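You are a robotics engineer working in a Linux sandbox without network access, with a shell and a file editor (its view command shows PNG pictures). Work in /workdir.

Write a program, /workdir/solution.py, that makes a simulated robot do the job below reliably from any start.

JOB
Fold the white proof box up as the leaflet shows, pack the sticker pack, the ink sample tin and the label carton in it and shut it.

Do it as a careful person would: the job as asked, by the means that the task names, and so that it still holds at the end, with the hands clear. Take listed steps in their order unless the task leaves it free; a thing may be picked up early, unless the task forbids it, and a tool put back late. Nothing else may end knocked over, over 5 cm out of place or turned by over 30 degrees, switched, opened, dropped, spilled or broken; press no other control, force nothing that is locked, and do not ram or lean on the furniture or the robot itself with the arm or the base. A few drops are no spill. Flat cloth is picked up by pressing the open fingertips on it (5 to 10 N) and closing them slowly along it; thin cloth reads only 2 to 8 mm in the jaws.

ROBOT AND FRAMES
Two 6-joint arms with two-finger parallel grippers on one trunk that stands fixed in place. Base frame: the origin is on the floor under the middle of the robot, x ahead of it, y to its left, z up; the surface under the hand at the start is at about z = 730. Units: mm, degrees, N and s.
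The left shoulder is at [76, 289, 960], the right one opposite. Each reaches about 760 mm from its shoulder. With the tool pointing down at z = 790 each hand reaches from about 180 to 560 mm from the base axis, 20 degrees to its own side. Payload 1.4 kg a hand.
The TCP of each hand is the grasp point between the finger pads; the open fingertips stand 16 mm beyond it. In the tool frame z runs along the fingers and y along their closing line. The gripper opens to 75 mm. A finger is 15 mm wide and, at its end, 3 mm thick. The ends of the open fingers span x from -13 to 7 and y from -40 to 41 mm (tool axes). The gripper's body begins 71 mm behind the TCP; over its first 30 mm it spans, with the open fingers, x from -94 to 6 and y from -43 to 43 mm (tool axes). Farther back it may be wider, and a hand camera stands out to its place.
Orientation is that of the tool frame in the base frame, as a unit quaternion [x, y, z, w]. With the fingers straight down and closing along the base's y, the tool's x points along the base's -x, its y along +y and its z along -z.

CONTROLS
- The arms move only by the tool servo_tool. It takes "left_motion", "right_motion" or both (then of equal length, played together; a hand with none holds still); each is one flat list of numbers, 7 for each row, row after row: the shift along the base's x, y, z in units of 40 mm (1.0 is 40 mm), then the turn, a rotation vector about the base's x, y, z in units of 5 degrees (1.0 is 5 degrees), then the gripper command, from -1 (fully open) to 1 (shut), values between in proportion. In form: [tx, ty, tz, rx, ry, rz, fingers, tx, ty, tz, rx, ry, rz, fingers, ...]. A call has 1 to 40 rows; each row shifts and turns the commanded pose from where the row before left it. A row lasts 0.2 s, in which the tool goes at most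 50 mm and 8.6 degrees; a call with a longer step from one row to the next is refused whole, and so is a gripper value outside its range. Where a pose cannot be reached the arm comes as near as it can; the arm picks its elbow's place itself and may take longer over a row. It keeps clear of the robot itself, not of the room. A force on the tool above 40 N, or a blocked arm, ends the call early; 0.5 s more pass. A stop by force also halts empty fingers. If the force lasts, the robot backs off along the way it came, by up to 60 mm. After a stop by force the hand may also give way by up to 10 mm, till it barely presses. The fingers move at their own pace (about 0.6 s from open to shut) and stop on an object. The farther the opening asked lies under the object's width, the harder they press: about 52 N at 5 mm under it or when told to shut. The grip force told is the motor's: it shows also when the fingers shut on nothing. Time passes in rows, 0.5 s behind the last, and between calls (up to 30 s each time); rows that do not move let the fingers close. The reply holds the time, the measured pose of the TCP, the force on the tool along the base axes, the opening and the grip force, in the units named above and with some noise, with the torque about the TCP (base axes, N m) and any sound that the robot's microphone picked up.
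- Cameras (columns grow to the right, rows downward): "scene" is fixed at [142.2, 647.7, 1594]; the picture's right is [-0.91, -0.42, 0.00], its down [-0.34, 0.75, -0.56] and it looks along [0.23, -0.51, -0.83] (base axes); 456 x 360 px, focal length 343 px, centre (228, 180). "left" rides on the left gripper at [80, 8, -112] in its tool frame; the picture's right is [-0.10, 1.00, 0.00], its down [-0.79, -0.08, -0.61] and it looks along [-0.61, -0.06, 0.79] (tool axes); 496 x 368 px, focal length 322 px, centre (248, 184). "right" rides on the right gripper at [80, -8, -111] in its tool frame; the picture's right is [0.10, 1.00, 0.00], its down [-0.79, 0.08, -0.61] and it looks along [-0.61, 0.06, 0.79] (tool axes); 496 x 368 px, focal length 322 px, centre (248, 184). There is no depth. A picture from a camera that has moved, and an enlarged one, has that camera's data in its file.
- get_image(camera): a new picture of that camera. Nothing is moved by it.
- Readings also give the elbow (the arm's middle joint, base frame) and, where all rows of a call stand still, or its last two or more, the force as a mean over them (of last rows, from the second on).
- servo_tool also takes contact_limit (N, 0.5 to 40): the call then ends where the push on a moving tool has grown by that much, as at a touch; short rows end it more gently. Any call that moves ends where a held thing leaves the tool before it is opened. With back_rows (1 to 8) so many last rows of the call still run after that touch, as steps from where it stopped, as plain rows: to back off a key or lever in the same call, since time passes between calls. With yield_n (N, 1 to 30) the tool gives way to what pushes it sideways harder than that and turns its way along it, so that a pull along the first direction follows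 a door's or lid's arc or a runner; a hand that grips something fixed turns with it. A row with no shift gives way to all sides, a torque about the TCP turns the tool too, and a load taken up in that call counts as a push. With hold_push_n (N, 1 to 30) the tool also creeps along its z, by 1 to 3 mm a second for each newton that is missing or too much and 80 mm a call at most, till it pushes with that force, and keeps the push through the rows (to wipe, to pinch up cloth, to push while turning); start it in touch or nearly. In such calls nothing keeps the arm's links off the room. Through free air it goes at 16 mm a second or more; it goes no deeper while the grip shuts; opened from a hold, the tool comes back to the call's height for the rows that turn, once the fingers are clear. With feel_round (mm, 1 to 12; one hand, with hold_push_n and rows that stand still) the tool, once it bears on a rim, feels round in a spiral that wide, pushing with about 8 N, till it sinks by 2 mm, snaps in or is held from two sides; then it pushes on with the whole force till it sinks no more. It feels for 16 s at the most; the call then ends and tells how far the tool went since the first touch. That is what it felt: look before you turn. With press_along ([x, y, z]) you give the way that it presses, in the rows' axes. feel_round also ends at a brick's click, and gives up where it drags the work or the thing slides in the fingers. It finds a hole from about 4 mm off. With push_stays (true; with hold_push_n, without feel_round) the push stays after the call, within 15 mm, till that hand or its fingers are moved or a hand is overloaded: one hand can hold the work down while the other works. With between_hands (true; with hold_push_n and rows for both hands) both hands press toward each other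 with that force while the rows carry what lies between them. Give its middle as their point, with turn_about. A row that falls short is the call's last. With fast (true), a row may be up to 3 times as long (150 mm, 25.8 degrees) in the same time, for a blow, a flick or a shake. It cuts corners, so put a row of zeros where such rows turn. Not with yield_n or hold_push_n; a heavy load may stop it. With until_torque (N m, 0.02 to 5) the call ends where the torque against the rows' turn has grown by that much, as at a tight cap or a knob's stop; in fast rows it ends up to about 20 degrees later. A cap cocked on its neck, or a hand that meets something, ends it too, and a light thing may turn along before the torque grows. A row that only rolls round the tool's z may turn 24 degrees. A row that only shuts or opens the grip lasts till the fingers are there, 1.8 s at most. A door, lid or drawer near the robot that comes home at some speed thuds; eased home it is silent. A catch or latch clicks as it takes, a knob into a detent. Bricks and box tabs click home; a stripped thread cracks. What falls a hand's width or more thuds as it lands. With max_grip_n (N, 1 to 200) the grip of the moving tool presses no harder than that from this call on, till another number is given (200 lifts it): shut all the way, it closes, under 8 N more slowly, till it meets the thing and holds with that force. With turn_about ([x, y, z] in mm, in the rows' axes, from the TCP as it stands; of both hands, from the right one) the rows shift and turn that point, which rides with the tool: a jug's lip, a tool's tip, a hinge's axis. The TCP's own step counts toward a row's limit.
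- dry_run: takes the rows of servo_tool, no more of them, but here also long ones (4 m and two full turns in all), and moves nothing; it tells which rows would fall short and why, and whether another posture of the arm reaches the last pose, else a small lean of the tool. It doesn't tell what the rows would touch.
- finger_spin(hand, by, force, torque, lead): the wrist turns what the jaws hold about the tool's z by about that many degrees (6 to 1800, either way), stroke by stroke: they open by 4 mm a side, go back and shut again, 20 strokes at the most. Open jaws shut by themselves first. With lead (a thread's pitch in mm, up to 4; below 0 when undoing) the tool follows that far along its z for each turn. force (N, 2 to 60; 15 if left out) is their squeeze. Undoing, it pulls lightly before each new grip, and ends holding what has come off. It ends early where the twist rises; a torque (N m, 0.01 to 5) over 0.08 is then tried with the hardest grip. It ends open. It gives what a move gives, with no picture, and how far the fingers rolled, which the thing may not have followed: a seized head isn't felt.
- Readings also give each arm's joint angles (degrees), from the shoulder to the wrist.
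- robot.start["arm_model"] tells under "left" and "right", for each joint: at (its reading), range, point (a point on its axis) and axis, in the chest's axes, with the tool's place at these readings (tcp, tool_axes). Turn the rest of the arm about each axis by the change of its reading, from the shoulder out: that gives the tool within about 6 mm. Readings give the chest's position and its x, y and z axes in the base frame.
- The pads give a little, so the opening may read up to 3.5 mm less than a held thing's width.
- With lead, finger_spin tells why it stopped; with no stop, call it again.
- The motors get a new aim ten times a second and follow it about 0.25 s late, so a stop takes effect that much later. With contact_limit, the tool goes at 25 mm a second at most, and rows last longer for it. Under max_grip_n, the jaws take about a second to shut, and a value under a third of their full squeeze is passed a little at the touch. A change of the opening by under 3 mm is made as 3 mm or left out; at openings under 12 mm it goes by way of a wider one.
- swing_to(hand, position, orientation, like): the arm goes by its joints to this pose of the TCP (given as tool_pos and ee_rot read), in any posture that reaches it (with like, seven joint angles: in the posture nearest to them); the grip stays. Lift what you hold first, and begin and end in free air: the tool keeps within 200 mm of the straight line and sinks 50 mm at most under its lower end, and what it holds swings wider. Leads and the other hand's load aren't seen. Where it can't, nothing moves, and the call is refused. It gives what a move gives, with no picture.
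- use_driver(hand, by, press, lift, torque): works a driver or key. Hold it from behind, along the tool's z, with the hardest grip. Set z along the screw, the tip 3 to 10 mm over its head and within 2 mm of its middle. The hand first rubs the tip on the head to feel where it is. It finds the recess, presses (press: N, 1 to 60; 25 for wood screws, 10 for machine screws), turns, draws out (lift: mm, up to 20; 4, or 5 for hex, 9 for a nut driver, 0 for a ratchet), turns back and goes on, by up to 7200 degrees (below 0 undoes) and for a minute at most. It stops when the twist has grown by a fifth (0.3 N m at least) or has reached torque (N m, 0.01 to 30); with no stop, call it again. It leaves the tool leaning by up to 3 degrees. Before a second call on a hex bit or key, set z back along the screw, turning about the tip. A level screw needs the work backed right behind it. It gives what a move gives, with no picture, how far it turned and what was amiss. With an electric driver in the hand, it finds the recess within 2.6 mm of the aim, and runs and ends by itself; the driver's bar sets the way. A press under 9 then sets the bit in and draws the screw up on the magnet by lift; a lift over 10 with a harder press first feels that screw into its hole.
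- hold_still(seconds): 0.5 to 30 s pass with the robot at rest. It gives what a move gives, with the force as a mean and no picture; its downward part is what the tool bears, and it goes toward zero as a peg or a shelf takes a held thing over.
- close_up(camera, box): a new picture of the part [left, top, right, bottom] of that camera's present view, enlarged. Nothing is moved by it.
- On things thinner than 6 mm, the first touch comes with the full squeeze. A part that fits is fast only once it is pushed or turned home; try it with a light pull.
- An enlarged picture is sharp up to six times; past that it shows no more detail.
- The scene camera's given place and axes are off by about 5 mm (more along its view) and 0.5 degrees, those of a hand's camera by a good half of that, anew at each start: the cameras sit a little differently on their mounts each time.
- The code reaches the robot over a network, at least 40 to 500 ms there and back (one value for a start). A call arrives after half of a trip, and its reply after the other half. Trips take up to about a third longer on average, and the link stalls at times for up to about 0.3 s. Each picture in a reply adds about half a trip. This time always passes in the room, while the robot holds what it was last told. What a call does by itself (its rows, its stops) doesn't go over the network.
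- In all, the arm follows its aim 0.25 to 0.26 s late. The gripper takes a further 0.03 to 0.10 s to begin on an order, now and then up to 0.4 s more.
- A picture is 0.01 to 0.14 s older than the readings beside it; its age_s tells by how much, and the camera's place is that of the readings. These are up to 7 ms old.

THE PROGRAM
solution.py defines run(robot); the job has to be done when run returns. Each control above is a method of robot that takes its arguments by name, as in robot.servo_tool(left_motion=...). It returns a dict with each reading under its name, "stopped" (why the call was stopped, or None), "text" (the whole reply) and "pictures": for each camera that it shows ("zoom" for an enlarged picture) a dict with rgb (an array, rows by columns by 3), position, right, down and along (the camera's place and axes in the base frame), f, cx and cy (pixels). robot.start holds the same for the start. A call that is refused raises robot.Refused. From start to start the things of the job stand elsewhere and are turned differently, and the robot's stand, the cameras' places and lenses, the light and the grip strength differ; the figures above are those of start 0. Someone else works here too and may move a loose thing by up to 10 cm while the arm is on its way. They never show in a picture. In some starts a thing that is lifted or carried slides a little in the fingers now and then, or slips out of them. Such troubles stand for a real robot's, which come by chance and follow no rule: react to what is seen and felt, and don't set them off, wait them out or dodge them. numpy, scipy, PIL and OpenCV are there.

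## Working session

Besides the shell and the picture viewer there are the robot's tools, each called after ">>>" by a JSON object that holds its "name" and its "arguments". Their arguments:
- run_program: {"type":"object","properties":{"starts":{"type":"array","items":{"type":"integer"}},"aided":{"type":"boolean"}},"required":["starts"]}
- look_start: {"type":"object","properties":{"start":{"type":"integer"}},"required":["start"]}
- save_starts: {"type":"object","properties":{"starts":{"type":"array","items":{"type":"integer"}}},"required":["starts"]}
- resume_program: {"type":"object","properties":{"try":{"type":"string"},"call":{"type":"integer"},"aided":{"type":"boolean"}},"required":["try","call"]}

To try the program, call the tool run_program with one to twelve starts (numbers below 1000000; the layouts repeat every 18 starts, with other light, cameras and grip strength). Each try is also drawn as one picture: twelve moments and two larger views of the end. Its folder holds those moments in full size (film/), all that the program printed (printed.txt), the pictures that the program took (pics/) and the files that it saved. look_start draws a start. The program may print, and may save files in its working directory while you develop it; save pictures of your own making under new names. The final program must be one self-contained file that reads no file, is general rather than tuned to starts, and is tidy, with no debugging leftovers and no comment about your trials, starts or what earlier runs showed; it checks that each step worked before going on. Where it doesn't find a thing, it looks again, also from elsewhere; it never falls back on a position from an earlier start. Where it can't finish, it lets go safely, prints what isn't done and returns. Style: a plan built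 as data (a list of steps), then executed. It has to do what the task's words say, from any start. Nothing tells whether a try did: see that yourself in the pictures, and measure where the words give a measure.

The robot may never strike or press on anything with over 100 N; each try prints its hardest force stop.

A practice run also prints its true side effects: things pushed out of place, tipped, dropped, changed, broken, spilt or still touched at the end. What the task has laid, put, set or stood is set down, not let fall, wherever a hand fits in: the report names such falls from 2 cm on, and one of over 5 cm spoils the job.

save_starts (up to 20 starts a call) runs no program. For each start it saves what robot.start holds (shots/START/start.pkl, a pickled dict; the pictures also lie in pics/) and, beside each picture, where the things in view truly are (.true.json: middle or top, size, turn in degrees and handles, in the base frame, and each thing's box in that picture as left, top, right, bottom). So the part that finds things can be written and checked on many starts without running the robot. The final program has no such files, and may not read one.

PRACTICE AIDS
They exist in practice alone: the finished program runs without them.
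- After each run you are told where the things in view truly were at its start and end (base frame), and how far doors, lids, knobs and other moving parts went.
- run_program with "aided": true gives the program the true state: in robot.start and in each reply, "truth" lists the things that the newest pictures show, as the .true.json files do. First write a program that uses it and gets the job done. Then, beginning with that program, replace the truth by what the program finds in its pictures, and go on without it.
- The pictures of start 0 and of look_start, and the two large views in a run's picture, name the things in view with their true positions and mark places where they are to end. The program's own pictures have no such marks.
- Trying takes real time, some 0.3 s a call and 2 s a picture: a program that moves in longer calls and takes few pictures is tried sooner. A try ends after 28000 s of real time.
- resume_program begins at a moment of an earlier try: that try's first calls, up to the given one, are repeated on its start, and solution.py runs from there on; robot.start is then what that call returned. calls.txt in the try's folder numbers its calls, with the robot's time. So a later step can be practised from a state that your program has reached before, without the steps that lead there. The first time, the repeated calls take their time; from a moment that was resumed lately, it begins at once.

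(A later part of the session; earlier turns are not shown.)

```bash
cd /workdir; cat src/4a_vision.py src/4b_survey.py
```

```text
# ---------------------------------------------------------------- seeing the box

SLOT = [(31.5, -81.3), (31.5, -76.7), (68, -76.7), (68, -81.3)]
SHEET_CORNER, SHEET_SCALE = vec(-150, -200), 4


def draw_sheet():
    """The flat blank as a raster of panel numbers, 255 where there is no card."""
    sheet = np.full((550 * SHEET_SCALE, 300 * SHEET_SCALE), 255, np.uint8)
    for i, name in enumerate(PANELS):
        cv2.fillPoly(sheet, [np.int32(np.rint((outline(name) - SHEET_CORNER) * SHEET_SCALE))], i)
    return sheet


SHEET = draw_sheet()


def panel_at(points):
    i = np.clip(np.rint((points[..., :2] - SHEET_CORNER) * SHEET_SCALE), 0, np.array(SHEET.shape[::-1]) - 1).astype(int)
    return SHEET[i[..., 1], i[..., 0]]


def edge_samples():
    """Spots along the blank's cut edges and creases: panel, place, way out of the panel, and whether it is a crease."""
    found = []
    loops = [*((i, outline(name)) for i, name in enumerate(PANELS)), (0, np.array(SLOT)), (0, np.array(SLOT)[::-1] * (-1, 1))]
    for i, corners in loops:
        for a, b in zip(corners, np.roll(corners, -1, 0)):
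            n, out = int(np.linalg.norm(b - a) / 5), unit(b - a)[::-1] * (1, -1)
            for spot in a + (b - a) * (np.arange(n)[:, None] + .5) / max(n, 1):
                beside = panel_at(spot + out)
                crease = i > 0 and beside == PANELS.index(HINGES[PANELS[i]][0])
                if crease or beside in (255, i):
                    found.append((i, *spot, MID, *out, 0, crease))
    found = np.array(found)
    return found[:, 0].astype(int), found[:, 1:4], found[:, 4:7], found[:, 7] > 0


EDGE_PANEL, EDGE_SPOT, EDGE_OUT, EDGE_CREASE = edge_samples()


def marks(box, picture):
    """The box's edges that a camera should see: places, tangents (dark on their left), panels, and whether the dark side is known."""
    frames, eye = [box.panel(name) for name in PANELS], picture.camera.p
    R, origin = np.array([F.R for F in frames]), np.array([F.p for F in frames])
    spot = np.einsum('nij,nj->ni', R[EDGE_PANEL], EDGE_SPOT) + origin[EDGE_PANEL]
    out, up = np.einsum('nij,nj->ni', R[EDGE_PANEL], EDGE_OUT), R[EDGE_PANEL, :, 2]
    ray = eye - spot
    far = np.linalg.norm(ray, axis=1)
    facing, ahead = (ray * up).sum(1) / far, (ray * out).sum(1) / far
    face = np.where(facing > 0, 1, -1)[:, None] * up
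    cut = ~EDGE_CREASE & (2 * MID * ahead * picture.f / far > .7)
    folded = vec(0, *box.angle.values())[EDGE_PANEL] > 35
    near = np.where(EDGE_CREASE, folded & (np.abs(facing) > .15), cut | (np.abs(facing) > .1))
    beyond = cut & (2 * MID * ahead * picture.f / far > 1.6) & (spot[:, 2] > TABLE + 6)
    inward = np.where(EDGE_CREASE & (facing > 0), MID, 0)[:, None] * out
    P = np.r_[(spot + MID * face - inward)[near], (spot - MID * face)[beyond]]
    dark = np.r_[np.where(cut[:, None], -face, out)[near], face[beyond]]
    T = np.cross(up, out)
    T = np.r_[T[near], T[beyond]]
    T *= np.sign((np.cross(P - eye, T) * dark).sum(1))[:, None]
    panel = np.r_[EDGE_PANEL[near], EDGE_PANEL[beyond]]
    signed = np.r_[(cut | (~EDGE_CREASE & (face[:, 2] > .85)))[near], beyond[beyond]]

    local, lens = np.einsum('pji,pnj->pni', R, P - origin[:, None]), np.einsum('pji,pj->pi', R, eye - origin)[:, None]
    index, hidden = np.arange(len(PANELS))[:, None], False
    for level in (0, 2 * MID):
        t = (level - local[..., 2]) / (lens[..., 2] - local[..., 2] + 1e-9)
        hit = panel_at(local + t[..., None] * (lens - local)) == index
        hidden |= (hit & (t > .004) & (t < 1) & (index != panel)).any(0)
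    return P[~hidden], T[~hidden], panel[~hidden], signed[~hidden]


def sample(image, at):
    return cv2.remap(image, at[..., 0].astype(np.float32), at[..., 1].astype(np.float32), cv2.INTER_LINEAR)


def tidy(mask, *steps):
    """Closes gaps (size above zero) and removes specks (below zero), in that order of steps."""
    mask = np.uint8(mask)
    for size in steps:
        mask = cv2.morphologyEx(mask, cv2.MORPH_CLOSE if size > 0 else cv2.MORPH_OPEN, np.ones((abs(size),) * 2))
    return mask


class Picture:
    """A hand camera's picture, its edges, and where the camera was."""

    def __init__(self, arm, picture):
        self.arm, self.q, self.camera = arm, arm.q.copy(), arm.camera(arm.q)
        self.rgb, self.f, self.centre = picture['rgb'], picture['f'], vec(picture['cx'], picture['cy']) - .5
        grey = cv2.GaussianBlur(np.float32(self.rgb.min(2)), (0, 0), 1.5)
        robot = cv2.dilate(tidy(grey < .36 * np.percentile(grey, 90), -9), np.ones((11, 11)))
        self.clear = np.pad(np.uint8(robot == 0)[2:-2, 2:-2], 2)

    @lru_cache(maxsize=4)
    def slope(self):
        shade = np.log(cv2.GaussianBlur(np.float32(self.rgb.min(2)), (0, 0), .8) + 10)
        return np.dstack([cv2.Sobel(shade, cv2.CV_32F, *d) * self.clear / 8 for d in ((1, 0), (0, 1))])

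    def pixels(self, points):
        d = (points - self.camera.p) @ self.camera.R
        return self.centre + self.f * d[..., :2] / np.maximum(d[..., 2:], 1e-3)

    def normals(self, P, T):
        n = np.cross(P - self.camera.p, T) @ self.camera.R[:, :2]
        return n / np.linalg.norm(n, axis=-1, keepdims=True)

    def shows(self, points):
        return sample(self.clear, np.clip(self.pixels(points), -9, 999)[None])[0] > 0

    @lru_cache(maxsize=4)
    def spread(self, reach):
        """For 16 directions, and 8 of either sign: by how many percent edges within so many pixels are commoner than by chance."""
        (gx, gy), size = np.moveaxis(self.slope(), 2, 0), (reach | 1,) * 2
        maps = np.zeros((24, *gx.shape), np.int8)
        for k in range(24):
            c, s = np.float32((cos(22.5 * k), sin(22.5 * k)))
            across = -gx * c - gy * s
            strong = np.clip(((across if k < 16 else np.abs(across)) - np.abs(gx * s - gy * c) - .006) / .025, 0, 1)
            wide = cv2.blur(cv2.dilate(strong, np.ones(size)), size)
            maps[k] = np.rint(100 * (wide - cv2.blur(wide, (8 * reach + 15,) * 2) - .15) * self.clear)
        return maps

    def evidence(self, P, T, signed, reach):
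        """How much better than by chance edges run within so many pixels of these marks."""
        at = np.clip(np.rint(self.pixels(P)), 0, np.array(self.clear.shape[::-1]) - 1).astype(int)
        n = self.normals(P, T)
        k = np.rint(np.arctan2(n[..., 1], n[..., 0]) * 8 / np.pi).astype(int) % 16
        return self.spread(reach)[np.where(signed, k, 16 + k % 8), at[..., 1], at[..., 0]].sum(-1, dtype=float) / 100

    def match(self, P, T, signed, reach):
        """For each mark: the image normal, how many pixels along it the edge lies, and how plain that edge is."""
        n, steps = self.normals(P, T), np.arange(-reach - .5, reach + .6, .5)
        g = sample(self.slope(), self.pixels(P)[:, None] + steps[:, None] * n[:, None])
        across, along = -(g * n[:, None]).sum(2), g[..., 0] * n[:, 1:] - g[..., 1] * n[:, :1]
        rise = np.where(signed[:, None], across, np.abs(across)) - .7 * np.abs(along)
        peak = (rise[:, 1:-1] >= rise[:, :-2]) & (rise[:, 1:-1] >= rise[:, 2:])
        k = 1 + (peak * np.minimum(rise, .03 + .1 * rise)[:, 1:-1] * (1 - .5 * (steps[1:-1] / reach) ** 2)).argmax(1)
        before, top, after = (rise[np.arange(len(k)), k + d] for d in (-1, 0, 1))
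        offset = steps[k] + .25 * np.clip((after - before) / np.maximum(2 * top - before - after, 1e-6), -1, 1)
        return n, offset, np.clip((top - .006) / .02, 0, 1) * peak.any(1)


def search_pose(box, pictures, span, swing, step, but=(), keep=1):
    """The best poses of the box within a span of millimetres and a swing of degrees."""
    grid = np.arange(-span, span + .1, step)
    shifts = np.array([(x, y, 0) for x in grid for y in grid])
    loose = CARRIES[:, [name in but for name in HINGES]].any(1)
    rated = []
    for yaw in np.arange(-swing, swing + .1, step / 2.5):
        trial, score = box.moved(box.pose + (0, 0, yaw)), 0
        for picture in pictures:
            P, T, panel, signed = marks(trial, picture)
            use = np.flatnonzero(~loose[panel])[::1 + int(step > 3) + int(step > 6)]
            reach = int(round(1.5 * step * picture.f / np.linalg.norm(picture.camera.p - box.frame().p)))
            score = score + picture.evidence(P[use] + shifts[:, None], T[use], signed[use], min(reach, 15))
        rated += [(score[i], trial.pose + shifts[i]) for i in np.argsort(-score)[:keep]]
    best = []
    for _, pose in sorted(rated, key=lambda r: -r[0]):
        if len(best) < keep and all(np.linalg.norm((pose - other) * (1, 1, 2.5)) > 3 * step for other in best):
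            best.append(pose)
    return best


def search_angles(box, pictures, options):
    """The one among these settings of creases that the pictures bear out best."""
    def score(angles):
        trial = box.bent(angles)
        return sum(picture.evidence(P, T, signed, 3) for picture in pictures for P, T, _, signed in [marks(trial, picture)])
    return max(options, key=score)


class Fit:
    """The box's pose and angles and the cameras' places, refined until the model's edges lie on the pictures'."""

    def __init__(self, box, pictures, pose=(8, 8, 3), angles=0, camera=(1.2, .25), reaches=(5, 4, 3, 2, 2)):
        self.box, self.pictures = box.moved(box.pose), pictures
        cameras, size = [picture.camera for picture in pictures], 3 + len(HINGES)
        prior = np.r_[pose, np.broadcast_to(angles, len(HINGES)), np.tile(np.repeat(camera, 3), len(pictures))].clip(1e-3) ** -2.
        x = np.zeros(len(prior))
        for reach in reaches:
            self.rows = [self.equations(picture, reach) for picture in pictures]
            J = np.concatenate([np.c_[Jb, np.kron(np.eye(len(pictures))[i], Jc)] for i, (Jb, Jc, *_) in enumerate(self.rows)])
            offset, plain, self.panel = (np.concatenate([row[k] for row in self.rows]) for k in (2, 3, 4))
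            step = np.zeros_like(x)
            for _ in range(4):
                weight = .5 * plain / (1 + ((offset - J @ step) / (.3 * reach)) ** 2) ** 2
                H = J.T @ (J * weight[:, None]) + np.diag(prior)
                step = np.linalg.solve(H, J.T @ (weight * offset) - prior * x)
            x += step
            self.box = box.moved(box.pose + x[:3]).bent({name: box.angle[name] + a for name, a in zip(HINGES, x[3:size])})
            for picture, C, d in zip(pictures, cameras, x[size:].reshape(-1, 6)):
                picture.camera = C * Frame(d[:3], from_rotvec(d[3:]))
        self.matched = plain * (np.abs(offset - J @ step) < 1.2)
        self.information, self.doubt = H[-6:, -6:], np.sqrt(np.diag(np.linalg.inv(H)))
        self.cameras = [picture.camera for picture in pictures]
        for picture, C in zip(pictures, cameras):
            picture.camera = C

    def equations(self, picture, reach):
        """How each mark's pixel moves with the box and with the camera, where its edge is seen, how plainly, and its panel."""
        P, T, panel, signed = marks(self.box, picture)
        seen = picture.shows(P)
        if not seen.any():
            return np.zeros((0, 3 + len(HINGES))), np.zeros((0, 6)), np.zeros(0), np.zeros(0), np.zeros(0, int)
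        P, T, panel, signed = P[seen], T[seen], panel[seen], signed[seen]
        n, offset, plain = picture.match(P, T, signed, reach)
        d = (P - picture.camera.p) @ picture.camera.R
        local = picture.f * np.c_[n, -(n * d[:, :2]).sum(1) / d[:, 2]] / d[:, 2:]
        g = local @ picture.camera.R.T
        creases = [self.box.crease(name) for name in HINGES]
        turns = np.array([(np.cross(-C.R[:, 1], P - C(MID * Z)) * g).sum(1) for C in creases]).T * CARRIES[panel]
        yaw = (np.cross(Z, P - self.box.frame().p) * g).sum(1)
        return np.c_[g[:, :2], np.radians(np.c_[yaw, turns])], -np.c_[local, np.radians(np.cross(d, local))], offset, plain, panel

    def share(self, name=None):
        """The share of the marks in view that lie on edges: of the whole box, or of what a crease carries."""
        own = np.ones(len(self.panel), bool) if name is None else CARRIES[self.panel, list(HINGES).index(name)]
        return self.matched[own].sum() / (own.sum() + 5)


def sight(box, picture, span, swing, step):
    """Looks for the flat blank with a camera whose place is only roughly known; None if it is not there."""
    fits = [Fit(box.moved(pose), [picture], pose=(0, 0, 0), camera=(15, 3), reaches=(12, 9, 7, 5, 4, 3, 2, 2))
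            for pose in search_pose(box, [picture], span, swing, step, keep=6)]
    best = max(fits, key=lambda fit: fit.matched.sum() * fit.share())
    return best if best.share() > .6 and best.matched.sum() > 50 else None


ERROR_SIZES = vec(.5, .7, .7, 4, 4, 4, 15, 8, 8, 3, 3, 2, .3, .3, .3)


def calibrate(arms, pose, sightings):
    """Sets the arms' errors so that all sightings agree on one pose of the blank, and returns that pose."""
    slack = np.diag(np.repeat((.35, .08), 3) ** 2)
    weights = [np.linalg.cholesky(np.linalg.inv(np.linalg.inv(fit.information) + slack)).T for fit in sightings]
    seen = [fit.box.frame().inv() * fit.cameras[0] for fit in sightings]

    def misfit(x):
        errors, blank, out = x[3:].reshape(len(arms), -1), planar(*x[:3]), []
        for fit, W, C in zip(sightings, weights, seen):
            picture = fit.pictures[0]
            D = (blank * C).inv() * picture.arm.camera(picture.q, errors[arms.index(picture.arm)])
            r = W @ np.r_[D.p, np.degrees((D.R - D.R.T)[[2, 0, 1], [1, 2, 0]] / 2)]
            out.append(r / (1 + r @ r / 16) ** .25)
        return np.r_[np.concatenate(out), (errors / ERROR_SIZES).ravel()]
    x = least_squares(misfit, np.r_[pose, np.concatenate([arm.error for arm in arms])], x_scale=np.r_[9, 9, 2, np.tile(ERROR_SIZES, len(arms))], max_nfev=12).x
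    for arm, error in zip(arms, x[3:].reshape(len(arms), -1)):
        arm.error = error
    return x[:3]
# ---------------------------------------------------------------- seeing the table and what stands on it

BOARD_FLOOR, BOARD_RIM = TABLE + 9, TABLE + 15
LEAFLET_HEIGHT, LEAFLET_LEAN = 270, 14
Item = namedtuple('Item', 'length width height hues saturation grip spot')     # a round one is as wide as long
ITEMS = {
    'sticker pack': Item(80, 50, 20, (41, 70), .55, 12, (-34, 28)),
    'ink sample tin': Item(52, 52, 28, (-25, 12), .3, 14, (44, 26)),
    'label carton': Item(75, 45, 26, (195, 245), .35, 7, (10, -31)),
}


def near_blank(box, points):
    local = box.frame().inv()(points)
    return np.any([panel_at(local + 8 * vec(cos(a), sin(a), 0)) != 255 for a in range(0, 360, 45)], axis=0)


def edge_profiles(box, pictures, fans, signed):
    """For each point of these fans of lines on the table: how many pictures show an edge along the line through it."""
    profiles = np.zeros(fans.shape[:-1], np.float32)
    for picture in pictures:
        for profile, lines in zip(profiles, fans):
            profile += picture.evidence(lines[..., None, :], lines[0, 1] - lines[0, 0], np.array(signed), 3)
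    return profiles * [~near_blank(box, lines) for lines in fans]


def fan(xs, y, yaws, half, step):
    """Lines on the table through each x at this y, for each of these turns from the y axis."""
    return np.float32([vec(0, y, TABLE) + xs[:, None, None] * X + np.arange(-half, half, step)[:, None] * (turn(Z, yaw) @ Y) for yaw in yaws])


def table_edge(box, pictures):
    """How far ahead of the robot the table begins; 0 if that is not seen."""
    xs = np.arange(100, box.pose[0] - 60, 1.5)
    scores = edge_profiles(box, pictures, fan(xs, 105, np.linspace(-.9, .9, 5), 455, 8), False).sum(2).max(0)
    return xs[scores.argmax()] if scores.max() > 40 else 0


def leaflet_points(box, pictures):
    """Points on the face of the leaflet, which stands behind the blank and leans back."""
    yaws = np.arange(-30, 30.1, .75)
    lines = fan(np.arange(box.pose[0] + 110, 860, 2), 100, yaws, 440, 10)
    profiles = edge_profiles(box, pictures, lines, True)
    scores = uniform_filter1d(profiles, 36, axis=2).max(2)
    best = np.unravel_index(scores.argmax(), scores.shape)
    score, yaw, line, profile = scores[best], yaws[best[0]], lines[best], profiles[best]
    if score < 1:
        return None
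    total = np.cumsum(profile - .15 * score)
    first, last = np.unravel_index(np.triu(total - total[:, None]).argmax(), (len(total),) * 2)
    up = turn(Z, yaw) @ vec(sin(LEAFLET_LEAN), 0, cos(LEAFLET_LEAN))
    return np.concatenate([line[max(first - 1, 0):last + 4:3] + h * up for h in np.arange(0, LEAFLET_HEIGHT + 1, 30)])


def colours(picture):
    """Hue, saturation and value, with the camera's colour cast taken out."""
    rgb = picture.rgb.astype(np.float32)
    cast = np.median(rgb[picture.clear > 0], axis=0)
    return cv2.split(cv2.cvtColor(cv2.GaussianBlur(rgb / cast, (0, 0), .8), cv2.COLOR_RGB2HSV))


def blobs(mask):
    """The outlines of a mask's patches, the largest first."""
    outlines = cv2.findContours(np.uint8(mask), cv2.RETR_EXTERNAL, cv2.CHAIN_APPROX_NONE)[0]
    return [outline[:, 0] for outline in sorted(outlines, key=cv2.contourArea, reverse=True)]


def board_points(pictures, edge):
    """Points round the board on which the things lie."""
    grid = np.dstack(np.meshgrid(np.arange(edge - 20, 900, 3), np.arange(-600, 700, 3), BOARD_FLOOR))
    votes = 0
    for picture in pictures:
        _, saturation, value = colours(picture)
        votes = votes + sample(np.float32(np.where(saturation > .28, 1, -1) * (value > .4)), np.clip(picture.pixels(grid), -9, 999))
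    for blob in blobs(tidy(votes > 0, 5, -7))[:1]:
        corners = cv2.boxPoints(cv2.minAreaRect(np.float32(grid[blob[:, 1], blob[:, 0], :2])))
        if 25000 < cv2.contourArea(corners) < 70000:
            return np.insert(along_edges(corners.astype(float), 15), 2, BOARD_RIM, axis=1)


def item_corners(name, place):
    """The corners of an item that stands at x, y, z, turned by an angle."""
    length, width, height = ITEMS[name][:3]
    ring = [(a * length / 2, b * width / 2) for a, b in ((1, 1), (-1, 1), (-1, -1), (1, -1))] if width < length else [
        (length / 2 * cos(a), length / 2 * sin(a)) for a in range(0, 360, 15)]
    x, y, z, yaw = place
    return planar(x, y, yaw, z)([(*corner, z) for z in (height, 0) for corner in ring])


def find_item(name, picture, floor):
    """Where an item stands, from its coloured outline, and by how many millimetres that outline misses."""
    height, (low, high), least = ITEMS[name][2:5]
    hue, saturation, value = colours(picture)
    ways, found = np.array([(cos(a), sin(a)) for a in range(0, 360, 15)]).T, []
    for rim in blobs(tidy(((hue - low) % 360 < high - low) & (saturation > least) & (value > .2), -3, 7))[:3]:
        extent = (rim @ ways).max(0) + .8
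        ray = picture.camera.R @ np.r_[((rim.min(0) + rim.max(0)) / 2 - picture.centre) / picture.f, 1]
        depth = (floor + height / 2 - picture.camera.p[2]) / min(ray[2], -.1)

        def misfit(x):
            return ((picture.pixels(item_corners(name, (*x[:2], floor, x[2]))) @ ways).max(0) - extent) * depth / picture.f
        for yaw in (0, 45, 90, 135) if len(rim) > 50 else ():
            fit = least_squares(misfit, np.r_[(picture.camera.p + depth * ray)[:2], yaw], loss='soft_l1')
            found.append((np.insert(fit.x, 2, floor), np.abs(fit.fun).mean()))
    return min(found, key=lambda f: f[1], default=(None, np.inf))
```

```bash
cd /workdir; cat src/5_hands.py src/6_eyes.py
```

```text
# ---------------------------------------------------------------- moving the hands

OPEN = 75
CRUISE = 72      # the fingertips' height over the table on their way
DOWN = np.diag([-1., 1, -1])
PARK = {'left': (290, 480, 900), 'right': (300, -330, 930)}
HOME = {'left': (360, 250, 950), 'right': (360, -250, 950)}
HULL = np.array([(-44, 0, -90, 62), (-44, 0, -135, 52), (-44, 0, -175, 48), (80, 0, -112, 34), (30, 0, -110, 30), (-20, 0, -40, 34)], float)
BLOCKS = np.array([[(-94, -43, -101), (6, 43, -71)], [(-80, -38, -200), (-8, 38, -101)],
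                   [(0, -12, -125), (70, 12, -100)], [(62, -24, -140), (106, 24, -98)]], float)
WITH_FINGERS = np.r_[BLOCKS, [[(-13, -43, -71), (7, 43, 16)]]]
CORNERS = np.array([c for low, high in BLOCKS for c in product(*zip(low, high))])


def fingers(tilt=0, lean=0, flip=1):
    """Tool axes in a crease's frame: fingers down, closing across the crease, leaned along it, then tilted inward."""
    return turn(Y, -tilt) @ turn(X, lean) @ np.array([flip * Y, flip * X, -Z]).T


def spheres(arm, q):
    """Balls that cover the hand and its arm, down to the shoulder."""
    T, P, _ = arm.chain.links(q)
    links = [(*(P[i] + f * (P[i + 1] - P[i])), 42) for i in (2, 1) for f in np.linspace(1, .2, 5)]
    return np.r_[np.c_[T(HULL[:, :3]), HULL[:, 3]], links, [(*P[1], 46)]]


def gap(A, B):
    return (np.linalg.norm(A[:, None, :3] - B[:, :3], axis=2) - A[:, None, 3] - B[:, 3]).min()


def trunk_gap(balls):
    outside = np.maximum(np.abs(balls[:, :3] - (46, 0, 857)) - (116, 432, 18), 0)
    return (np.linalg.norm(outside, axis=1) - balls[:, 3]).min()


def room(T, points, blocks=BLOCKS):
    """How far the hand's body and camera keep from the table and from these points."""
    local = T.inv()(points)[:, None]
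    outside = np.linalg.norm(np.maximum(np.maximum(blocks[:, 0] - local, local - blocks[:, 1]), 0), axis=2)
    return min(outside.min(initial=99), T(CORNERS)[:, 2].min() - TABLE)


def lowest(T):
    return T(np.r_[CORNERS, [tip(1, OPEN), tip(-1, OPEN)]])[:, 2].min() - TABLE


def flat(rows):
    return [float(x) for row in rows for x in row]


Reach = namedtuple('Reach', 'arm options poses cost but', defaults=[()])


def action(steps):
    """An action first yields what its hand has to reach, and goes on with the option that is chosen."""
    @wraps(steps)
    def do(self, *args):
        running = steps(self, *args)
        with suppress(StopIteration):
            running.send(self.choose(*next(running)))
    do.reach = lambda self, *args: next(steps(self, *args))
    return do


class Hands:
    """Both arms: playing motions, and choosing poses that they reach."""

    def __init__(self, robot):
        self.robot = robot
        self.left, self.right = self.arms = [Arm(robot.start, hand) for hand in ('left', 'right')]
        self.box, self.things, self.sounds = Box((420, 100, 0)), np.zeros((0, 3)), ''
        self.edge, self.wall = 0, 630       # where the table begins (x), and how far to the left it is known to be free (y)

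    def other(self, arm):
        return self.left if arm is self.right else self.right

    def read(self, reply):
        self.sounds += ''.join(re.findall('heard:.*', reply['text']))
        for arm in self.arms:
            arm.read(reply)
        return reply['text']

    def play(self, *parts, **options):
        """Runs (arm, ways) pairs together; tells whether they ran to their end."""
        aims = {arm: arm.command for arm, _ in parts}
        rows = {arm: arm.rows(ways) for arm, ways in parts}
        n = max(map(len, rows.values()))
        rows = {arm: r + [[0] * 6 + r[-1][6:]] * (n - len(r)) for arm, r in rows.items()}
        for i in range(0, n, 40):
            text = self.read(self.robot.servo_tool(**{arm.hand + '_motion': flat(r[i:i + 40]) for arm, r in rows.items()}, **options))
            short = re.search(r'out of reach.*?row (\d+)', text)
            if 'the commanded pose is now the measured one' in text:
                for arm in rows:
                    arm.resync()
                return False
            if short:
                for arm in rows:
                    arm.lose(aims[arm], rows[arm][:i + int(short[1])])
                return False
        return True

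    def move(self, arm, *ways, **options):
        return self.play((arm, ways), **options)

    def wait(self, seconds):
        self.read(self.robot.hold_still(seconds=seconds))

    def settle(self, arm, T, tolerance, tries=3):
        """Aims farther as long as the fingertips fall short of a tool frame."""
        for _ in range(tries):
            if arm.miss(T) < tolerance:
                break
            arm.insist()
            self.move(arm, Way(T, speed=10))

    def track(self, arm, T, width=None, tolerance=2.5, speed=10, **options):
        """Goes to a tool frame against a load that is not known."""
        self.move(arm, Way(T, width, speed=speed), **options)
        self.settle(arm, T, tolerance)

    def over(self, arm, T):
        """Tool frames from above the hand to above T, along which it passes over the walls and clear of all else."""
        points, rated = np.r_[self.box.raised(), self.things], []
        for height in range(CRUISE, 290, 20):
            up = []
            for F in (arm.true(), T):
                rise = max(0, height - lowest(F))
                up.append(next((U for f in (1, .75, .5) for U in [F.shifted(f * rise * Z)] if arm.solve(U)[1] > 0), F))
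            q0, q1 = (arm.solve(U)[0] for U in up)
            between = [arm.true(q0 + f * (q1 - q0)) for f in np.linspace(0, 1, 10)[1:-1]]
            rated.append((min(min(lowest(F) - CRUISE + 20, room(F, points, WITH_FINGERS)) for F in between), [up[0], *between, up[1]]))
            if rated[-1][0] > 12:
                break
        return max(rated, key=lambda r: r[0])[1]

    def anchor(self, arm):
        """Sets the robot's aim anew where a row that fell short has left it in doubt."""
        T = arm.told
        try:
            self.read(self.robot.swing_to(hand=arm.hand, position=flat([T.p]), orientation=flat([Rot.from_matrix(T.R).as_quat()])))
        except self.robot.Refused:
            return
        arm.resync()
        arm.command = T

    def travel(self, arm, T, width=None, tolerance=.8):
        """Up, over the box and down to a tool frame."""
        for detour in ([], [], [Way(Frame(HOME[arm.hand], DOWN), speed=36, by_joints=True)]):
            first, *_, last = self.over(arm, T)
            arm.extra[:] = 0
            if arm.lost:
                self.move(arm, Way(first, speed=30))
                self.anchor(arm)
            if self.move(arm, Way(first, speed=30), *detour, Way(last, width, speed=36, by_joints=True), Way(T)):
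                return self.settle(arm, T, tolerance)
        raise Trouble(f'the {arm.hand} hand is held up on its way')

    def park(self, arm):
        T = Frame(PARK[arm.hand], DOWN)
        if arm.miss(T) > 40:
            self.travel(arm, T, tolerance=40)

    def let_go(self, arm):
        T = arm.true(arm.goal)
        self.move(arm, Way(T, rows=2), Way(T.shifted(60 * Z)))

    def ease(self, arm, poses, points, alone=False):
        """How comfortably an arm takes these tool frames: degrees from joint limits, or millimetres from things."""
        worst, postures = 12, []
        for T in poses:
            q, margin = arm.solve(T)
            x, _, z = T(tip())
            worst = min(worst, margin, x - self.edge + 12 if z < TABLE + 7 else 99)
            if worst < 0:
                return worst - 20
            postures.append(q)
        beside = spheres(self.other(arm), self.other(arm).q)
        for T, q in zip(poses, postures):
            balls = spheres(arm, q)
            free = min(trunk_gap(balls[:-2]), gap(balls[:len(HULL)], balls[-5:]), self.wall - (balls[:, 1] + balls[:, 3]).max())
            worst = min(worst, room(T, points) - 3, free / 2, 99 if alone else gap(balls, beside) / 2)
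        return worst

    def passes(self, arm, poses):
        """Asks the robot whether it would go over to these tool frames and through them."""
        rows, last = [], arm.command
        for T in [*self.over(arm, poses[0]), *poses]:
            T = arm.chain.links(arm.solve(T)[0])[0]
            rows.append([*(T.p - last.p) / 40, *rotvec(T.R @ last.R.T) / 5, 0])
            last = T
        try:
            return 'would fall short' not in self.robot.dry_run(**{arm.hand + '_motion': flat(rows)})['text']
        except self.robot.Refused:
            return False

    def ranked(self, arm, options, poses, cost, but=(), alone=False):
        """The options whose tool frames can be taken, the best first."""
        points = np.r_[self.box.raised(but), self.things]
        rated = [(ease - cost(*option), option) for option in options for ease in [self.ease(arm, poses(*option), points, alone)] if ease > .5]
        return [option for _, option in sorted(rated, key=lambda r: -r[0])]

    def choose(self, arm, options, poses, cost, but=()):
        for option in self.ranked(arm, options, poses, cost, but)[:12]:
            if self.passes(arm, poses(*option)):
                return option
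        raise OutOfReach(f'the {arm.hand} hand does not reach')

    def swept(self, act, arm, *args):
        """Balls that cover the arm throughout an action."""
        reach = act.reach(self, arm, *args)
        frames = [T for option in self.ranked(*reach, alone=True)[:1] for T in reach.poses(*option)]
        return np.concatenate([spheres(arm, arm.q), *(spheres(arm, arm.solve(T)[0]) for T in frames)])
# ---------------------------------------------------------------- looking

BESIDE = [(350, -80), (540, -80), (580, -330), (380, -330)]     # spots from which the table's right part is seen
SIGHT = unit(vec(0, -.2, 1))    # in a camera's axes: the part of its picture that the fingers leave free


def viewpoint(arm, target, distance, yaw, pitch=0, lean=0):
    """The tool frame from which the hand's camera looks at a target."""
    R = turn(Z, yaw) @ turn(Y, pitch) @ turn(X, lean) @ DOWN
    return Frame(target - R @ (distance * arm.mount.R @ SIGHT + arm.mount.p), R)


class Eyes(Hands):
    """Taking pictures, and what is learnt from them."""

    def __init__(self, robot):
        super().__init__(robot)
        self.leaflet, self.board, self.items = None, None, {}

    def shoot(self, arm):
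        reply = self.robot.get_image(camera=arm.hand)
        return Picture(arm, reply['pictures'][arm.hand])

    def view(self, arm, T):
        self.travel(arm, T, 0, tolerance=99)
        self.wait(.5)
        return self.shoot(arm)

    def peer(self, arm, target, distance, yaw=0):
        """A picture of a target, from as near to the wished distance and side as the arm comes."""
        def cost(far, turned, pitch, lean):
            return .05 * abs(far - distance) + .1 * (abs(turned - yaw) + abs(pitch - 10) + abs(lean))
        options = product((distance, .85 * distance), (yaw - 30, yaw, yaw + 30), range(-20, 41, 15), (-20, 0, 20))
        how = self.choose(arm, options, lambda *how: [viewpoint(arm, target, *how)], cost)
        return self.view(arm, viewpoint(arm, target, *how))

    def find_blank(self):
        pictures = [Picture(arm, self.robot.start['pictures'][arm.hand]) for arm in self.arms]
        places = [(self.left, (300, 300, 1000)), (self.right, (300, -200, 1000)), (self.left, (250, 150, 1040))]
        for picture in chain(pictures, (self.view(arm, Frame(place, turn(Y, 15) @ DOWN)) for arm, place in places)):
            fit = sight(self.box, picture, 250, 180, 10)
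            if fit:
                self.box = fit.box
                return
        raise Trouble('the blank is not to be seen')

    def varied_views(self, arm, count=12):
        """Tool frames with the blank in view that differ as much as they can, none of them beyond it."""
        poses, B = [], self.box.frame()
        for u, v, *how in np.random.default_rng(0).uniform((-40, -80, 230, -130, -25, -35), (40, 160, 400, 130, 40, 35), (900, 6)):
            T = viewpoint(arm, B((u, v, 0)), *how)
            corners = T(np.r_[CORNERS, [tip()]])
            if ((T.R @ arm.mount.R @ SIGHT)[2] < -.68 and lowest(T) > 90 and corners[:, 0].max() < B.p[0] + 130 and corners[:, 1].max() < 560
                    and self.ease(arm, [T], self.things) > 8):
                poses.append(T)
        q = np.array([arm.solve(T)[0] for T in poses] + [arm.q])
        apart, picked = np.linalg.norm((q[:, None] - q) * (1, 1, 1, 1, 1, .5), axis=2), [len(poses)]
        for _ in range(min(count, len(poses))):
            picked.append(apart[picked].min(0).argmax())
        last = picked.pop(0)
        while picked:
            last = picked.pop(apart[last, picked].argmin())
            yield poses[last]

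    def learn_arms(self):
        """Learns each arm's errors from many views of the flat blank; returns the pictures."""
        pictures, sightings = [], []
        for arm in self.arms[::-1]:
            self.park(self.other(arm))
            for T in self.varied_views(arm):
                if self.passes(arm, [T]):
                    pictures.append(self.view(arm, T))
                    sightings += filter(None, [sight(self.box, pictures[-1], 64, 10, 4)])
                    if len(sightings) % 4 == 1:
                        self.box = self.box.moved(calibrate(self.arms, self.box.pose, sightings))
            if sum(fit.pictures[0].arm is arm for fit in sightings) < 5:
                raise Trouble(f'the {arm.hand} camera does not see the blank')
        self.box = self.box.moved(calibrate(self.arms, self.box.pose, sightings))
        return pictures

    def survey(self):
        """Finds the blank, learns the arms' errors, and maps the table."""
        self.find_blank()
        self.park(self.left)
        pictures = [self.peer(self.right, vec(*spot, TABLE), 420) for spot in BESIDE]
        pictures += self.learn_arms()
        for picture in pictures:
            picture.camera = picture.arm.camera(picture.q)
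        for spots in ([], [(280, 200), (560, 300)], [(280, -200), (600, -150)]):
            for x, y in spots:
                arm = self.left if y > 0 else self.right
                self.park(self.other(arm))
                pictures.append(self.peer(arm, vec(x, y, TABLE), 420))
            self.edge, self.leaflet = table_edge(self.box, pictures), leaflet_points(self.box, pictures)
            self.board = board_points(pictures, self.edge)
            if self.edge and self.leaflet is not None and self.board is not None:
                break
        else:
            raise Trouble('the table, the leaflet or the board is not to be seen')
        for name in ITEMS:
            place, miss = min((find_item(name, picture, BOARD_FLOOR) for picture in pictures[:4]), key=lambda f: f[1])
            self.items[name] = place if miss < 4 else np.r_[self.board.mean(0)[:2], BOARD_FLOOR, 0]
        self.wall = max(self.wall, self.box.frame()([(-90, 340, 0), (90, 340, 0)])[:, 1].max())
        self.list_things()

    def list_things(self):
        self.things = np.concatenate([self.leaflet, self.board, *(item_corners(*item) for item in self.items.items())])

    def locate(self, pictures, loose, *search):
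        """The model of the box that these pictures bear out best, near what is known."""
        box = self.box.moved(search_pose(self.box, pictures, *search, but=loose)[0])
        for name in loose:
            box = box.bent(search_angles(box, pictures, [{name: a} for a in range(-6, 126, 3)]))
        return Fit(box, pictures, angles=[8 if name in loose else 2.5 for name in HINGES])

    def look(self, arm, *loose, at=(0, 0, 0)):
        """Finds anew where the box is and how these creases are folded."""
        pictures = []
        for distance, yaw in ((330, 0), (380, 60), (420, -60)):
            pictures.append(self.peer(arm, self.box.frame()(at), distance, yaw))
            for search in ((21, 7.2, 3), (120, 40, 6)):
                fit = self.locate(pictures, loose, *search)
                if fit.share() > .6 and all(fit.share(name) > .4 for name in loose):
                    self.box = fit.box
                    return fit
        raise Trouble('the box is not to be made out')
```

```bash
cd /workdir; cat src/7_folding.py src/9_job.py
```

```text
# ---------------------------------------------------------------- folding

SPRING = .59    # the share of its deepest fold that a crease keeps
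ALONG = {'side': (-40, -20, 0, 20, 40), 'wall': (-15, 0, 15), 'wing': (-20, 0, 20), 'flap': (-20, 0, 20)}
EARS = ['left back ear', 'right back ear', 'left front ear', 'right front ear']
TRAY = dict.fromkeys(['left side', 'right side', 'left front ear', 'right front ear', 'front wall', 'wall top', 'inner wall'], 90)


def corner_drop(lean):
    """How far a leaning finger's corner stands out under the middle of its end."""
    return 5 * abs(sin(lean))


class Folder(Eyes):
    """Moving the blank, and folding its panels."""

    @action
    def slide(self, arm, pose):
        """Presses on the box's floor with the open fingertips and slides it to a place."""
        def grips(yaw, lean):
            return [F * placed(turn(Z, yaw) @ fingers(0, lean), (3 + corner_drop(lean)) * Z) for F in (self.box.frame(), planar(*pose))]
        T0, T1 = grips(*(yield Reach(arm, product(range(0, 360, 30), range(-30, 31, 15)), grips, lambda yaw, lean: .2 * abs(lean))))
        down = [(tip(), -14 * Z)]
        drag = [(tip(), -14 * Z + 6 * (T1.p - T0.p) / (10 + np.linalg.norm(T1.p - T0.p)))]
        self.travel(arm, T0.shifted(20 * Z), OPEN, tolerance=3)
        self.move(arm, Way(T0, speed=10), Way(T0, push=down), Way(T0, push=drag), Way(T1, push=drag, speed=12), Way(T1, push=drag, rows=3))
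        T = arm.true()
        self.move(arm, Way(T, push=down, rows=2), Way(T, rows=1), Way(T.shifted(45 * Z)))
        self.box = self.box.moved(pose)

    @action
    def hold(self, arm, spots, work):
        """Presses the blank down at one of these spots with the shut fingertips, well clear of the other hand's work."""
        def pose(u, v, yaw, lean, z=2):
            return self.box.frame() * placed(turn(Z, yaw) @ fingers(0, lean), vec(u, v, z + corner_drop(lean)))
        options = [(*spot, yaw, lean) for spot in spots for yaw in range(0, 360, 30) for lean in range(-40, 41, 20)]
        swept = self.swept(*work)
        how = yield Reach(arm, options, lambda *how: [pose(*how), pose(*how, 70)],
                          lambda *how: .05 * abs(how[3]) - .4 * min(70, gap(spheres(arm, arm.solve(pose(*how))[0]), swept)))
        self.travel(arm, pose(*how, 15), 0, tolerance=3)
        self.move(arm, Way(pose(*how, 3), speed=10), Way(pose(*how), push=[(tip(), -16 * Z)]))

    @action
    def ratchet(self, arm, name, top, press=20):
        """One finger holds the blank down inside a crease, the other bites the panel's edge, and the hand tips over."""
        C, length, now = self.box.crease(name), HINGES[name][3], max(0, self.box.angle[name])
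        first, last = (length * cis(a) + 8 for a in (now, top))
        span, tilts = first.real, {min(np.angle(last / first, True), t) for t in (52, 46, 40)}

        def pose(along, flip, w, tilt, z=2):
            return C * placed(fingers(tilt, 0, flip), vec(-8, along, z), tip(-flip, w))

        def poses(along, flip, most):
            return [*(pose(along, flip, span, t) for t in (most, 0, most / 2)), pose(along, flip, span + 8, 0, 60)]

        def cost(along, flip, most):
            return .02 * abs(along) + .05 * arm.load(arm.solve(pose(along, flip, length, 25))[0], vec(0, 0, -20, 0, 0, 0))[1] - .8 * most
        along, flip, most = yield Reach(arm, product(ALONG[name[-4:]], (1, -1), tilts), poses, cost, [name])
        at = partial(pose, along, flip)

        def way(w, tilt, ask, down, lift=0, pull=0, **timing):
            return Way(at(w, tilt), ask, [(tip(-flip, w), -down * Z), (tip(flip, w), lift * Z - pull * C.R[:, 0])], **timing)
        self.travel(arm, at(span + 9, -3, 14 + length * sin(now)), span + 9, tolerance=1.2)
        self.move(arm, Way(at(span + 9, -3, 4), speed=12), way(span + 9, -3, span + 9, press - 2, -6))
        self.move(arm, way(span, -3, span - 22, press - 2, -6, 3, rows=6), max_grip_n=14)
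        held = np.clip(arm.opening, span - 8, span + 4)
        self.move(arm, *[way(held, t, span - 22, press + more, lift, pull, rows=2)
                         for t, more, lift, pull in ((3, 2, 2, 4), (9, 1, 3, 4), (18, 0, 4, 3))], max_grip_n=14)
        self.move(arm, *[way(held - .1 * (t - 18), t, span - 22, press - 1, 4, 2, rows=2) for t in np.linspace(18, most, 5)[1:]], max_grip_n=12)
        self.wait(6)
        w = min(arm.opening + 25, OPEN)
        self.move(arm, way(w, most, w, press, rows=3), way(w, 4, w, press, speed=24), Way(at(w, 4, 4)), Way(at(w, 4, 16 + length)), max_grip_n=45)

    @action
    def roll(self, arm, name, top):
        """Takes a standing panel by its faces and bends it over."""
        C, now = self.box.crease(name), self.box.angle[name]
        start, end = max(now, 75), min(88, SPRING * top + 8)

        def pose(along, flip, angle, r=10):
            return C * placed(fingers(angle - 90, 0, flip), vec(r * cos(angle), along, MID + r * sin(angle)))

        def poses(along, flip, most):
            return [*(pose(along, flip, a) for a in np.linspace(most, start, 3)), pose(along, flip, start, 60)]
        along, flip, top = yield Reach(arm, product(ALONG[name[-4:]], (1, -1), {min(top, t) for t in range(128, 153, 3)}), poses,
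                                       lambda along, flip, most: .02 * abs(along) - most, [name])
        at, w = partial(pose, along, flip), 26 + 2 * HINGES[name][3] * sin(start - now)
        self.travel(arm, at(start, 55), w, tolerance=1.5)
        self.move(arm, Way(at(start, 10 + w / 2 * cos(start)), speed=15), Way(at(start), 0, rows=6), max_grip_n=45)
        self.move(arm, *[Way(at(start + f * (top - start)), push=[(tip(), -(3 + 7 * f) * Z)], twist=-.6 * f * C.R[:, 1], rows=1) for f in np.linspace(0, 1, 16)])
        self.wait(12)
        self.move(arm, *[Way(at(a), rows=1) for a in np.linspace(top, end, 10)], Way(None, 30, rows=3), Way(at(end, 60)))

    @action
    def lay(self, arm, name, top):
        """One finger holds the blank down well inside a crease while the other closes on the standing panel and lays it over."""
        C, length, now = self.box.crease(name), HINGES[name][3], self.box.angle[name]
        foot, path = -min(OPEN - 8 - length * cos(now), length + 4), []
        for angle in np.linspace(now, top, 9):
            spot = (.68 * length - 2j) * cis(angle) - foot
            tilt = np.angle(spot, True)
            path.append((angle, max(abs(spot), length * cos(angle - tilt) - foot * cos(tilt)), tilt))

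        def pose(along, flip, w, tilt, z=2):
            return C * placed(fingers(tilt, 0, flip), vec(foot, along, z), tip(-flip, w))

        def cost(along, flip):
            return .02 * abs(along) + .05 * arm.load(arm.solve(pose(along, flip, length, 25))[0], vec(0, 0, -20, 0, 0, 0))[1]
        along, flip = yield Reach(arm, product(ALONG[name[-4:]], (1, -1)), lambda *how: [pose(*how, OPEN, 1, 60), *(pose(*how, *p[1:]) for p in path[::-3])],
                                  cost, [name])
        at = partial(pose, along, flip)

        def way(w, tilt, down=0, **timing):
            return Way(at(w, tilt), w, [(tip(-flip, w), -20 * Z), (tip(flip, w), -down * Z)], **timing)
        self.travel(arm, at(OPEN, 1, 14 + length * sin(now)), OPEN, tolerance=1.5)
        self.move(arm, Way(at(OPEN, 1, 4), speed=12), way(OPEN, 1))
        self.move(arm, way(OPEN, .6 * path[0][2]), *[way(w, tilt, max(0, -6 * cos(a)), rows=2) for a, w, tilt in path], max_grip_n=45)
        self.wait(10)
        self.move(arm, way(min(arm.opening + 25, OPEN), path[-1][2], rows=3), way(OPEN, 4, speed=24), Way(at(OPEN, 4, 4)), Way(at(OPEN, 4, 16 + length)))

    @action
    def roll_ear(self, arm, name, top):
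        """Takes an upright ear by its faces and turns it round its crease."""
        side, at, out, _ = HINGES[name]
        outward, start = np.sign(at[0]), self.box.angle[name]

        def pose(flip, lean, wall, angle, up=0):
            R = np.array([np.cross(flip * Z, -outward * X), flip * Z, -outward * X]).T @ turn(Y, lean)
            return self.box.bent({side: wall, name: angle}).panel(name) * placed(R, vec(outward * (116 + up), at[1] + 36 * out[1], MID))

        def poses(*how):
            return [pose(*how, start, 50), *(pose(*how, a) for a in np.linspace(start, top, 4)), pose(*how, 80, 50)]
        how = yield Reach(arm, product((1, -1), (0, -10, 10, -20, 20), (84, 88)), poses, lambda flip, lean, wall: .2 * abs(lean) + .3 * (wall - 84))
        self.travel(arm, pose(*how, start, 36), 30, tolerance=2)
        self.move(arm, Way(pose(*how, start), speed=15))
        self.move(arm, Way(None, 0, rows=4), max_grip_n=24)
        self.move(arm, *[Way(pose(*how, a), rows=1) for a in np.linspace(start, top, 21)[1:]])
        self.wait(15)
        self.move(arm, *[Way(pose(*how, a), rows=1) for a in np.linspace(top, 78, 10)[1:]], Way(None, 24, rows=3), Way(pose(*how, 78, 50)))

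    @action
    def roll_front(self, arm):
        """Lifts the front wall with one finger, then folds the inner wall over the ears and down between the fingers."""
        C = self.box.crease('front wall')
        edge = C.inv()(self.box.panel('inner wall')((0, -189.4, 0)))[0]

        def pose(lean, flip, out, z, w, tilt):
            lean *= np.clip((70 - out) / 70, 0, 1)
            return C * placed(fingers(tilt, lean, flip), vec(out, -35, z + corner_drop(lean)), tip(-flip, w))
        # the inner fingertip's way out from the crease and up, the opening and the tilt
        under = [(edge + 14, 4, 0, -30), (edge - 8, 5, 0, -30), (edge - 12, 22, 0, -32), (72, 41, 0, -35), (56, 56, 0, -38),
                 (39, 68, 0, -40), (20, 76, 0, -40), (0, 80, 0, -35), (-14, 78, 0, -30)]
        over = [(-22, 68, 0, -25), (-25, 56, 50, -20), (-25, 45, 50, -15), (-22, 34, 40, -10)]
        down = [(-17, 18, 24, -5), (-9, 5, 12, 0)]
        how = yield Reach(arm, product((20, 30), (1, -1)), lambda *how: [pose(*how, *p) for p in (under[0], under[5], over[0], over[3], down[1])],
                          lambda lean, flip: .1 * lean)
        self.travel(arm, pose(*how, *under[0]), 0, tolerance=1.5)
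        for p in under[1:] + over + down:
            self.track(arm, pose(*how, *p), p[2], max_grip_n=200)
        self.pinch = C.inv() * pose(*how, *down[-1])
        self.box = self.box.bent({**TRAY, 'wall top': 60, 'inner wall': 120})

    @action
    def press_top(self, arm, other):
        """Presses on the front wall's top while the other hand eases the inner wall's tabs over their slots."""
        C = self.box.crease('front wall')

        def pose(yaw, lean, tilt, z):
            return C * placed(turn(Y, -tilt) @ turn(X, lean) @ turn(Z, yaw) @ fingers(), vec(-4, 72, z))
        how = yield Reach(arm, product((60, 90, 120, 240, 270, 300), (-20, -10), (10, 20)), lambda *how: [pose(*how, 70), pose(*how, 52)],
                          lambda yaw, lean, tilt: -.2 * (abs(lean) + tilt))
        self.travel(arm, pose(*how, 66), 0)
        self.move(arm, Way(pose(*how, 55), speed=8))
        for force, w in ((20, 12), (28, 11), (33, 14), (35, 0), (35, 12), (35, 16)):
            self.move(arm, Way(pose(*how, 53), push=[(tip(), -force * Z)]))
            self.move(other, Way(C * self.pinch, w, push=[(tip(), -5 * Z)], rows=8), max_grip_n=30)
            if self.sounds.count('click') >= 2:
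                break
        self.let_go(arm)
        self.move(other, Way(None, 26, rows=3))
        self.let_go(other)
        self.box = self.box.bent(TRAY)
# ---------------------------------------------------------------- the job

PLACES = np.array(list(product(range(300, 501, 20), range(20, 341, 20), np.arange(-22.5, 46, 7.5))))
SLIPS = vec((10, -8, -3), (-10, 8, 3), (10, 8, 3), (-10, -8, -3))


class Job(Packer):
    """The steps of the plan, each with its check."""

    def serves(self, box, needs):
        """Whether the hands would reach for these actions, each with its folds, if the box lay there."""
        real = self.box
        try:
            for angles, act, *args in needs:
                self.box = box.bent(angles)
                arm, options, poses, _, but = act.reach(self, *args)
                points = np.r_[self.box.raised(but), self.things]
                if not any(self.ease(arm, poses(*option), points, alone=True) > 1.5 for option in options):
                    return False
            return True
        finally:
            self.box = real

    def route(self, needs):
        """The next stop on the way to the nearest free place that serves."""
        here, things = self.box.pose, cKDTree(self.things[:, :2])
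        rims = self.box.frame().inv()(self.box.rims())

        def clearance(pose):
            F = planar(*pose)
            points = F(rims)
            return min(things.query(points[:, :2])[0].min(), F([(0, 0, 0), (0, 70, 0)])[:, 0].min() - self.edge - 40,
                       points[:, 0].min() - 100, self.wall + 20 - points[:, 1].max())
        least = min(16, clearance(here) - 2)
        free = [pose for pose in sorted(PLACES, key=lambda pose: np.linalg.norm((pose - here) * (1, 1, 2.5))) if clearance(pose) > 20]
        for margin, pose in product((1, .4, 0), free):
            if all(self.serves(self.box.moved(pose + margin * slip), needs) for slip in SLIPS):
                for stop in (pose, np.r_[pose[:2], here[2]], np.r_[here[:2], pose[2]]):
                    if min(map(clearance, np.r_[np.linspace(here, stop, 8), np.linspace(stop, pose, 8)])) > least:
                        return stop
        raise Trouble('there is no place on the table where the hands reach the box')

    def bring(self, *needs):
        """Slides the box until the hands reach for these actions."""
        for _ in range(7):
            if self.serves(self.box, needs):
                return
            stop = self.route(needs)
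            arm = self.left if self.serves(self.box, [({}, Job.slide, self.left, stop)]) else self.right
            self.park(self.other(arm))
            self.slide(arm, stop)
            self.look(arm)
        raise Trouble('the box does not slide to where the hands reach it')

    def fold_up(self, name, rest):
        """Folds a panel until it stays at this angle."""
        top, arm = rest / SPRING + 2, self.left
        strokes = [({name: 0}, Job.ratchet, arm, name, top), ({name: 50}, Job.roll, arm, name, top), ({name: 70}, Job.lay, arm, name, top)]
        for _ in range(14):
            now = self.box.angle[name]
            if now > rest - 3:
                return
            stage = int(now > 45) + int(now > 64)
            self.bring(*strokes[stage:1 + int(rest > 48) + int(rest > 67)])
            self.park(self.right)
            strokes[stage][1](self, arm, name, top)
            self.look(arm, name, at=(*HINGES[name][1], 0))
        raise Trouble(f'the {name} does not stay up')

    def turn_ears(self):
        left, right = self.arms
        for name in EARS * 2:
            if self.box.angle[name] < 70:
                self.bring(*(({}, Job.roll_ear, left, ear, 143) for ear in EARS if self.box.angle[ear] < 70))
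                self.park(left)
                self.hold(right, product((-60, 0, 60), (-112, -168)), (Job.roll_ear, left, name, 143))
                self.roll_ear(left, name, 143)
                self.let_go(right)
                self.look(left, name, HINGES[name][0])
        if min(self.box.angle[name] for name in EARS) < 70:
            raise Trouble('an ear does not stay in')

    def lock_front(self):
        left, right = self.arms
        self.fold_up('inner wall', 24)
        self.bring(({}, Job.roll_front, right), (TRAY, Job.press_top, left, right))
        self.sounds = ''
        self.park(right)
        self.hold(left, [(0, 20), (0, 45)], (Job.roll_front, right))
        self.roll_front(right)
        self.let_go(left)
        self.look(left, at=(0, -30, 0))
        self.press_top(left, right)
        self.park(right)
        self.look(left, 'front wall', at=(0, -50, 20))
        if self.sounds.count('click') < 2 or self.box.angle['front wall'] < 82:
            raise Trouble('the tabs have not clicked home')

    def raise_lid(self):
        left, right = self.arms
        stages = [({}, Job.lift_lid, left), ({'back wall': 6, 'lid': 9}, Job.swing_lid, left), ({'back wall': 20, 'lid': 32}, Job.stand_back_wall, left)]
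        raised = {'back wall': 44, 'lid': 30}
        self.bring(*stages, ({}, Job.hold_floor, right), (raised, Job.hold_front, right), (raised, Job.close_lid, left, right),
                   *((raised, Job.transfer, right, name) for name in ITEMS if self.within_reach(name)))
        self.park(left)
        self.hold_floor(right)
        for _ in range(5):
            wall, lid = self.box.angle['back wall'], self.box.angle['lid']
            if wall > 36:
                return self.let_go(right)
            stage = int(wall + lid > 10) + int(wall + lid > 42)
            stages[stage][1](self, left)
            self.box = self.box.bent(stages[stage + 1][0] if stage < 2 else raised)
            self.look(left, 'back wall', 'lid', at=(0, 170, 40))
        raise Trouble('the lid does not stay up')

    def within_reach(self, name):
        return any(self.right.solve(grasp(self.items[name], *how).shifted(60 * Z))[1] > 3
                   for how in product(range(0, 360, 180 if ITEMS[name].width < ITEMS[name].length else 30), range(-40, 41, 10), (0, -8, 8)))

    def pack(self):
        """Packs the items in their order; one that lies too far comes last, and is drawn nearer first."""
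        self.park(self.left)
        for name in sorted(ITEMS, key=lambda name: not self.within_reach(name)):
            for _ in range(7):
                self.seek_item(name)
                if self.inside(self.items[name]):
                    break
                (self.transfer if self.within_reach(name) else self.draw_near)(self.right, name)
            else:
                raise Trouble(f'the {name} is not in the box')

    def shut(self):
        left, right = self.arms
        for _ in range(3):
            self.look(right, 'back wall', 'lid', at=(0, 40, 50))
            self.park(left)
            self.hold_front(right)
            self.close_lid(left, right)
            self.press_lid(right)
            self.let_go(left)
            self.park(right)
            self.wait(10)
            self.look(left, 'lid', 'lid flap', at=(0, -20, 50))
            if self.box.angle['lid'] > 85:
                return
        raise Trouble('the lid does not stay shut')

    def leave(self):
        """Lets go of whatever the hands touch, and takes them away."""
        for arm in self.arms:
            with suppress(Trouble, self.robot.Refused):
                arm.extra[:] = 0
                self.move(arm, Way(arm.true(), min(OPEN, arm.opening + 16), rows=4))
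                self.let_go(arm)
            with suppress(Trouble, self.robot.Refused):
                self.park(arm)


PLAN = [
    ('find the blank and map the table', Job.survey),
    ('stand the left side up', Job.fold_up, 'left side', 86),
    ('stand the right side up', Job.fold_up, 'right side', 86),
    ('turn the four ears in', Job.turn_ears),
    ('roll the front wall over the ears and lock it', Job.lock_front),
    ('fold the left wing of the lid', Job.fold_up, 'left lid wing', 87),
    ('fold the right wing of the lid', Job.fold_up, 'right lid wing', 87),
    ('fold the flap of the lid', Job.fold_up, 'lid flap', 60),
    ('raise the back wall and the lid', Job.raise_lid),
    ('pack the three items', Job.pack),
    ('shut the lid and tuck its flap in', Job.shut),
]


def run(robot):
    job = Job(robot)
    for done, (what, step, *args) in enumerate(PLAN):
        try:
            step(job, *args)
        except (Trouble, robot.Refused) as trouble:
            print(f'Stopped: {trouble}. Not done:', '; '.join(what for what, *_ in PLAN[done:]))
            break
        print('Done:', what)
    job.leave()
```

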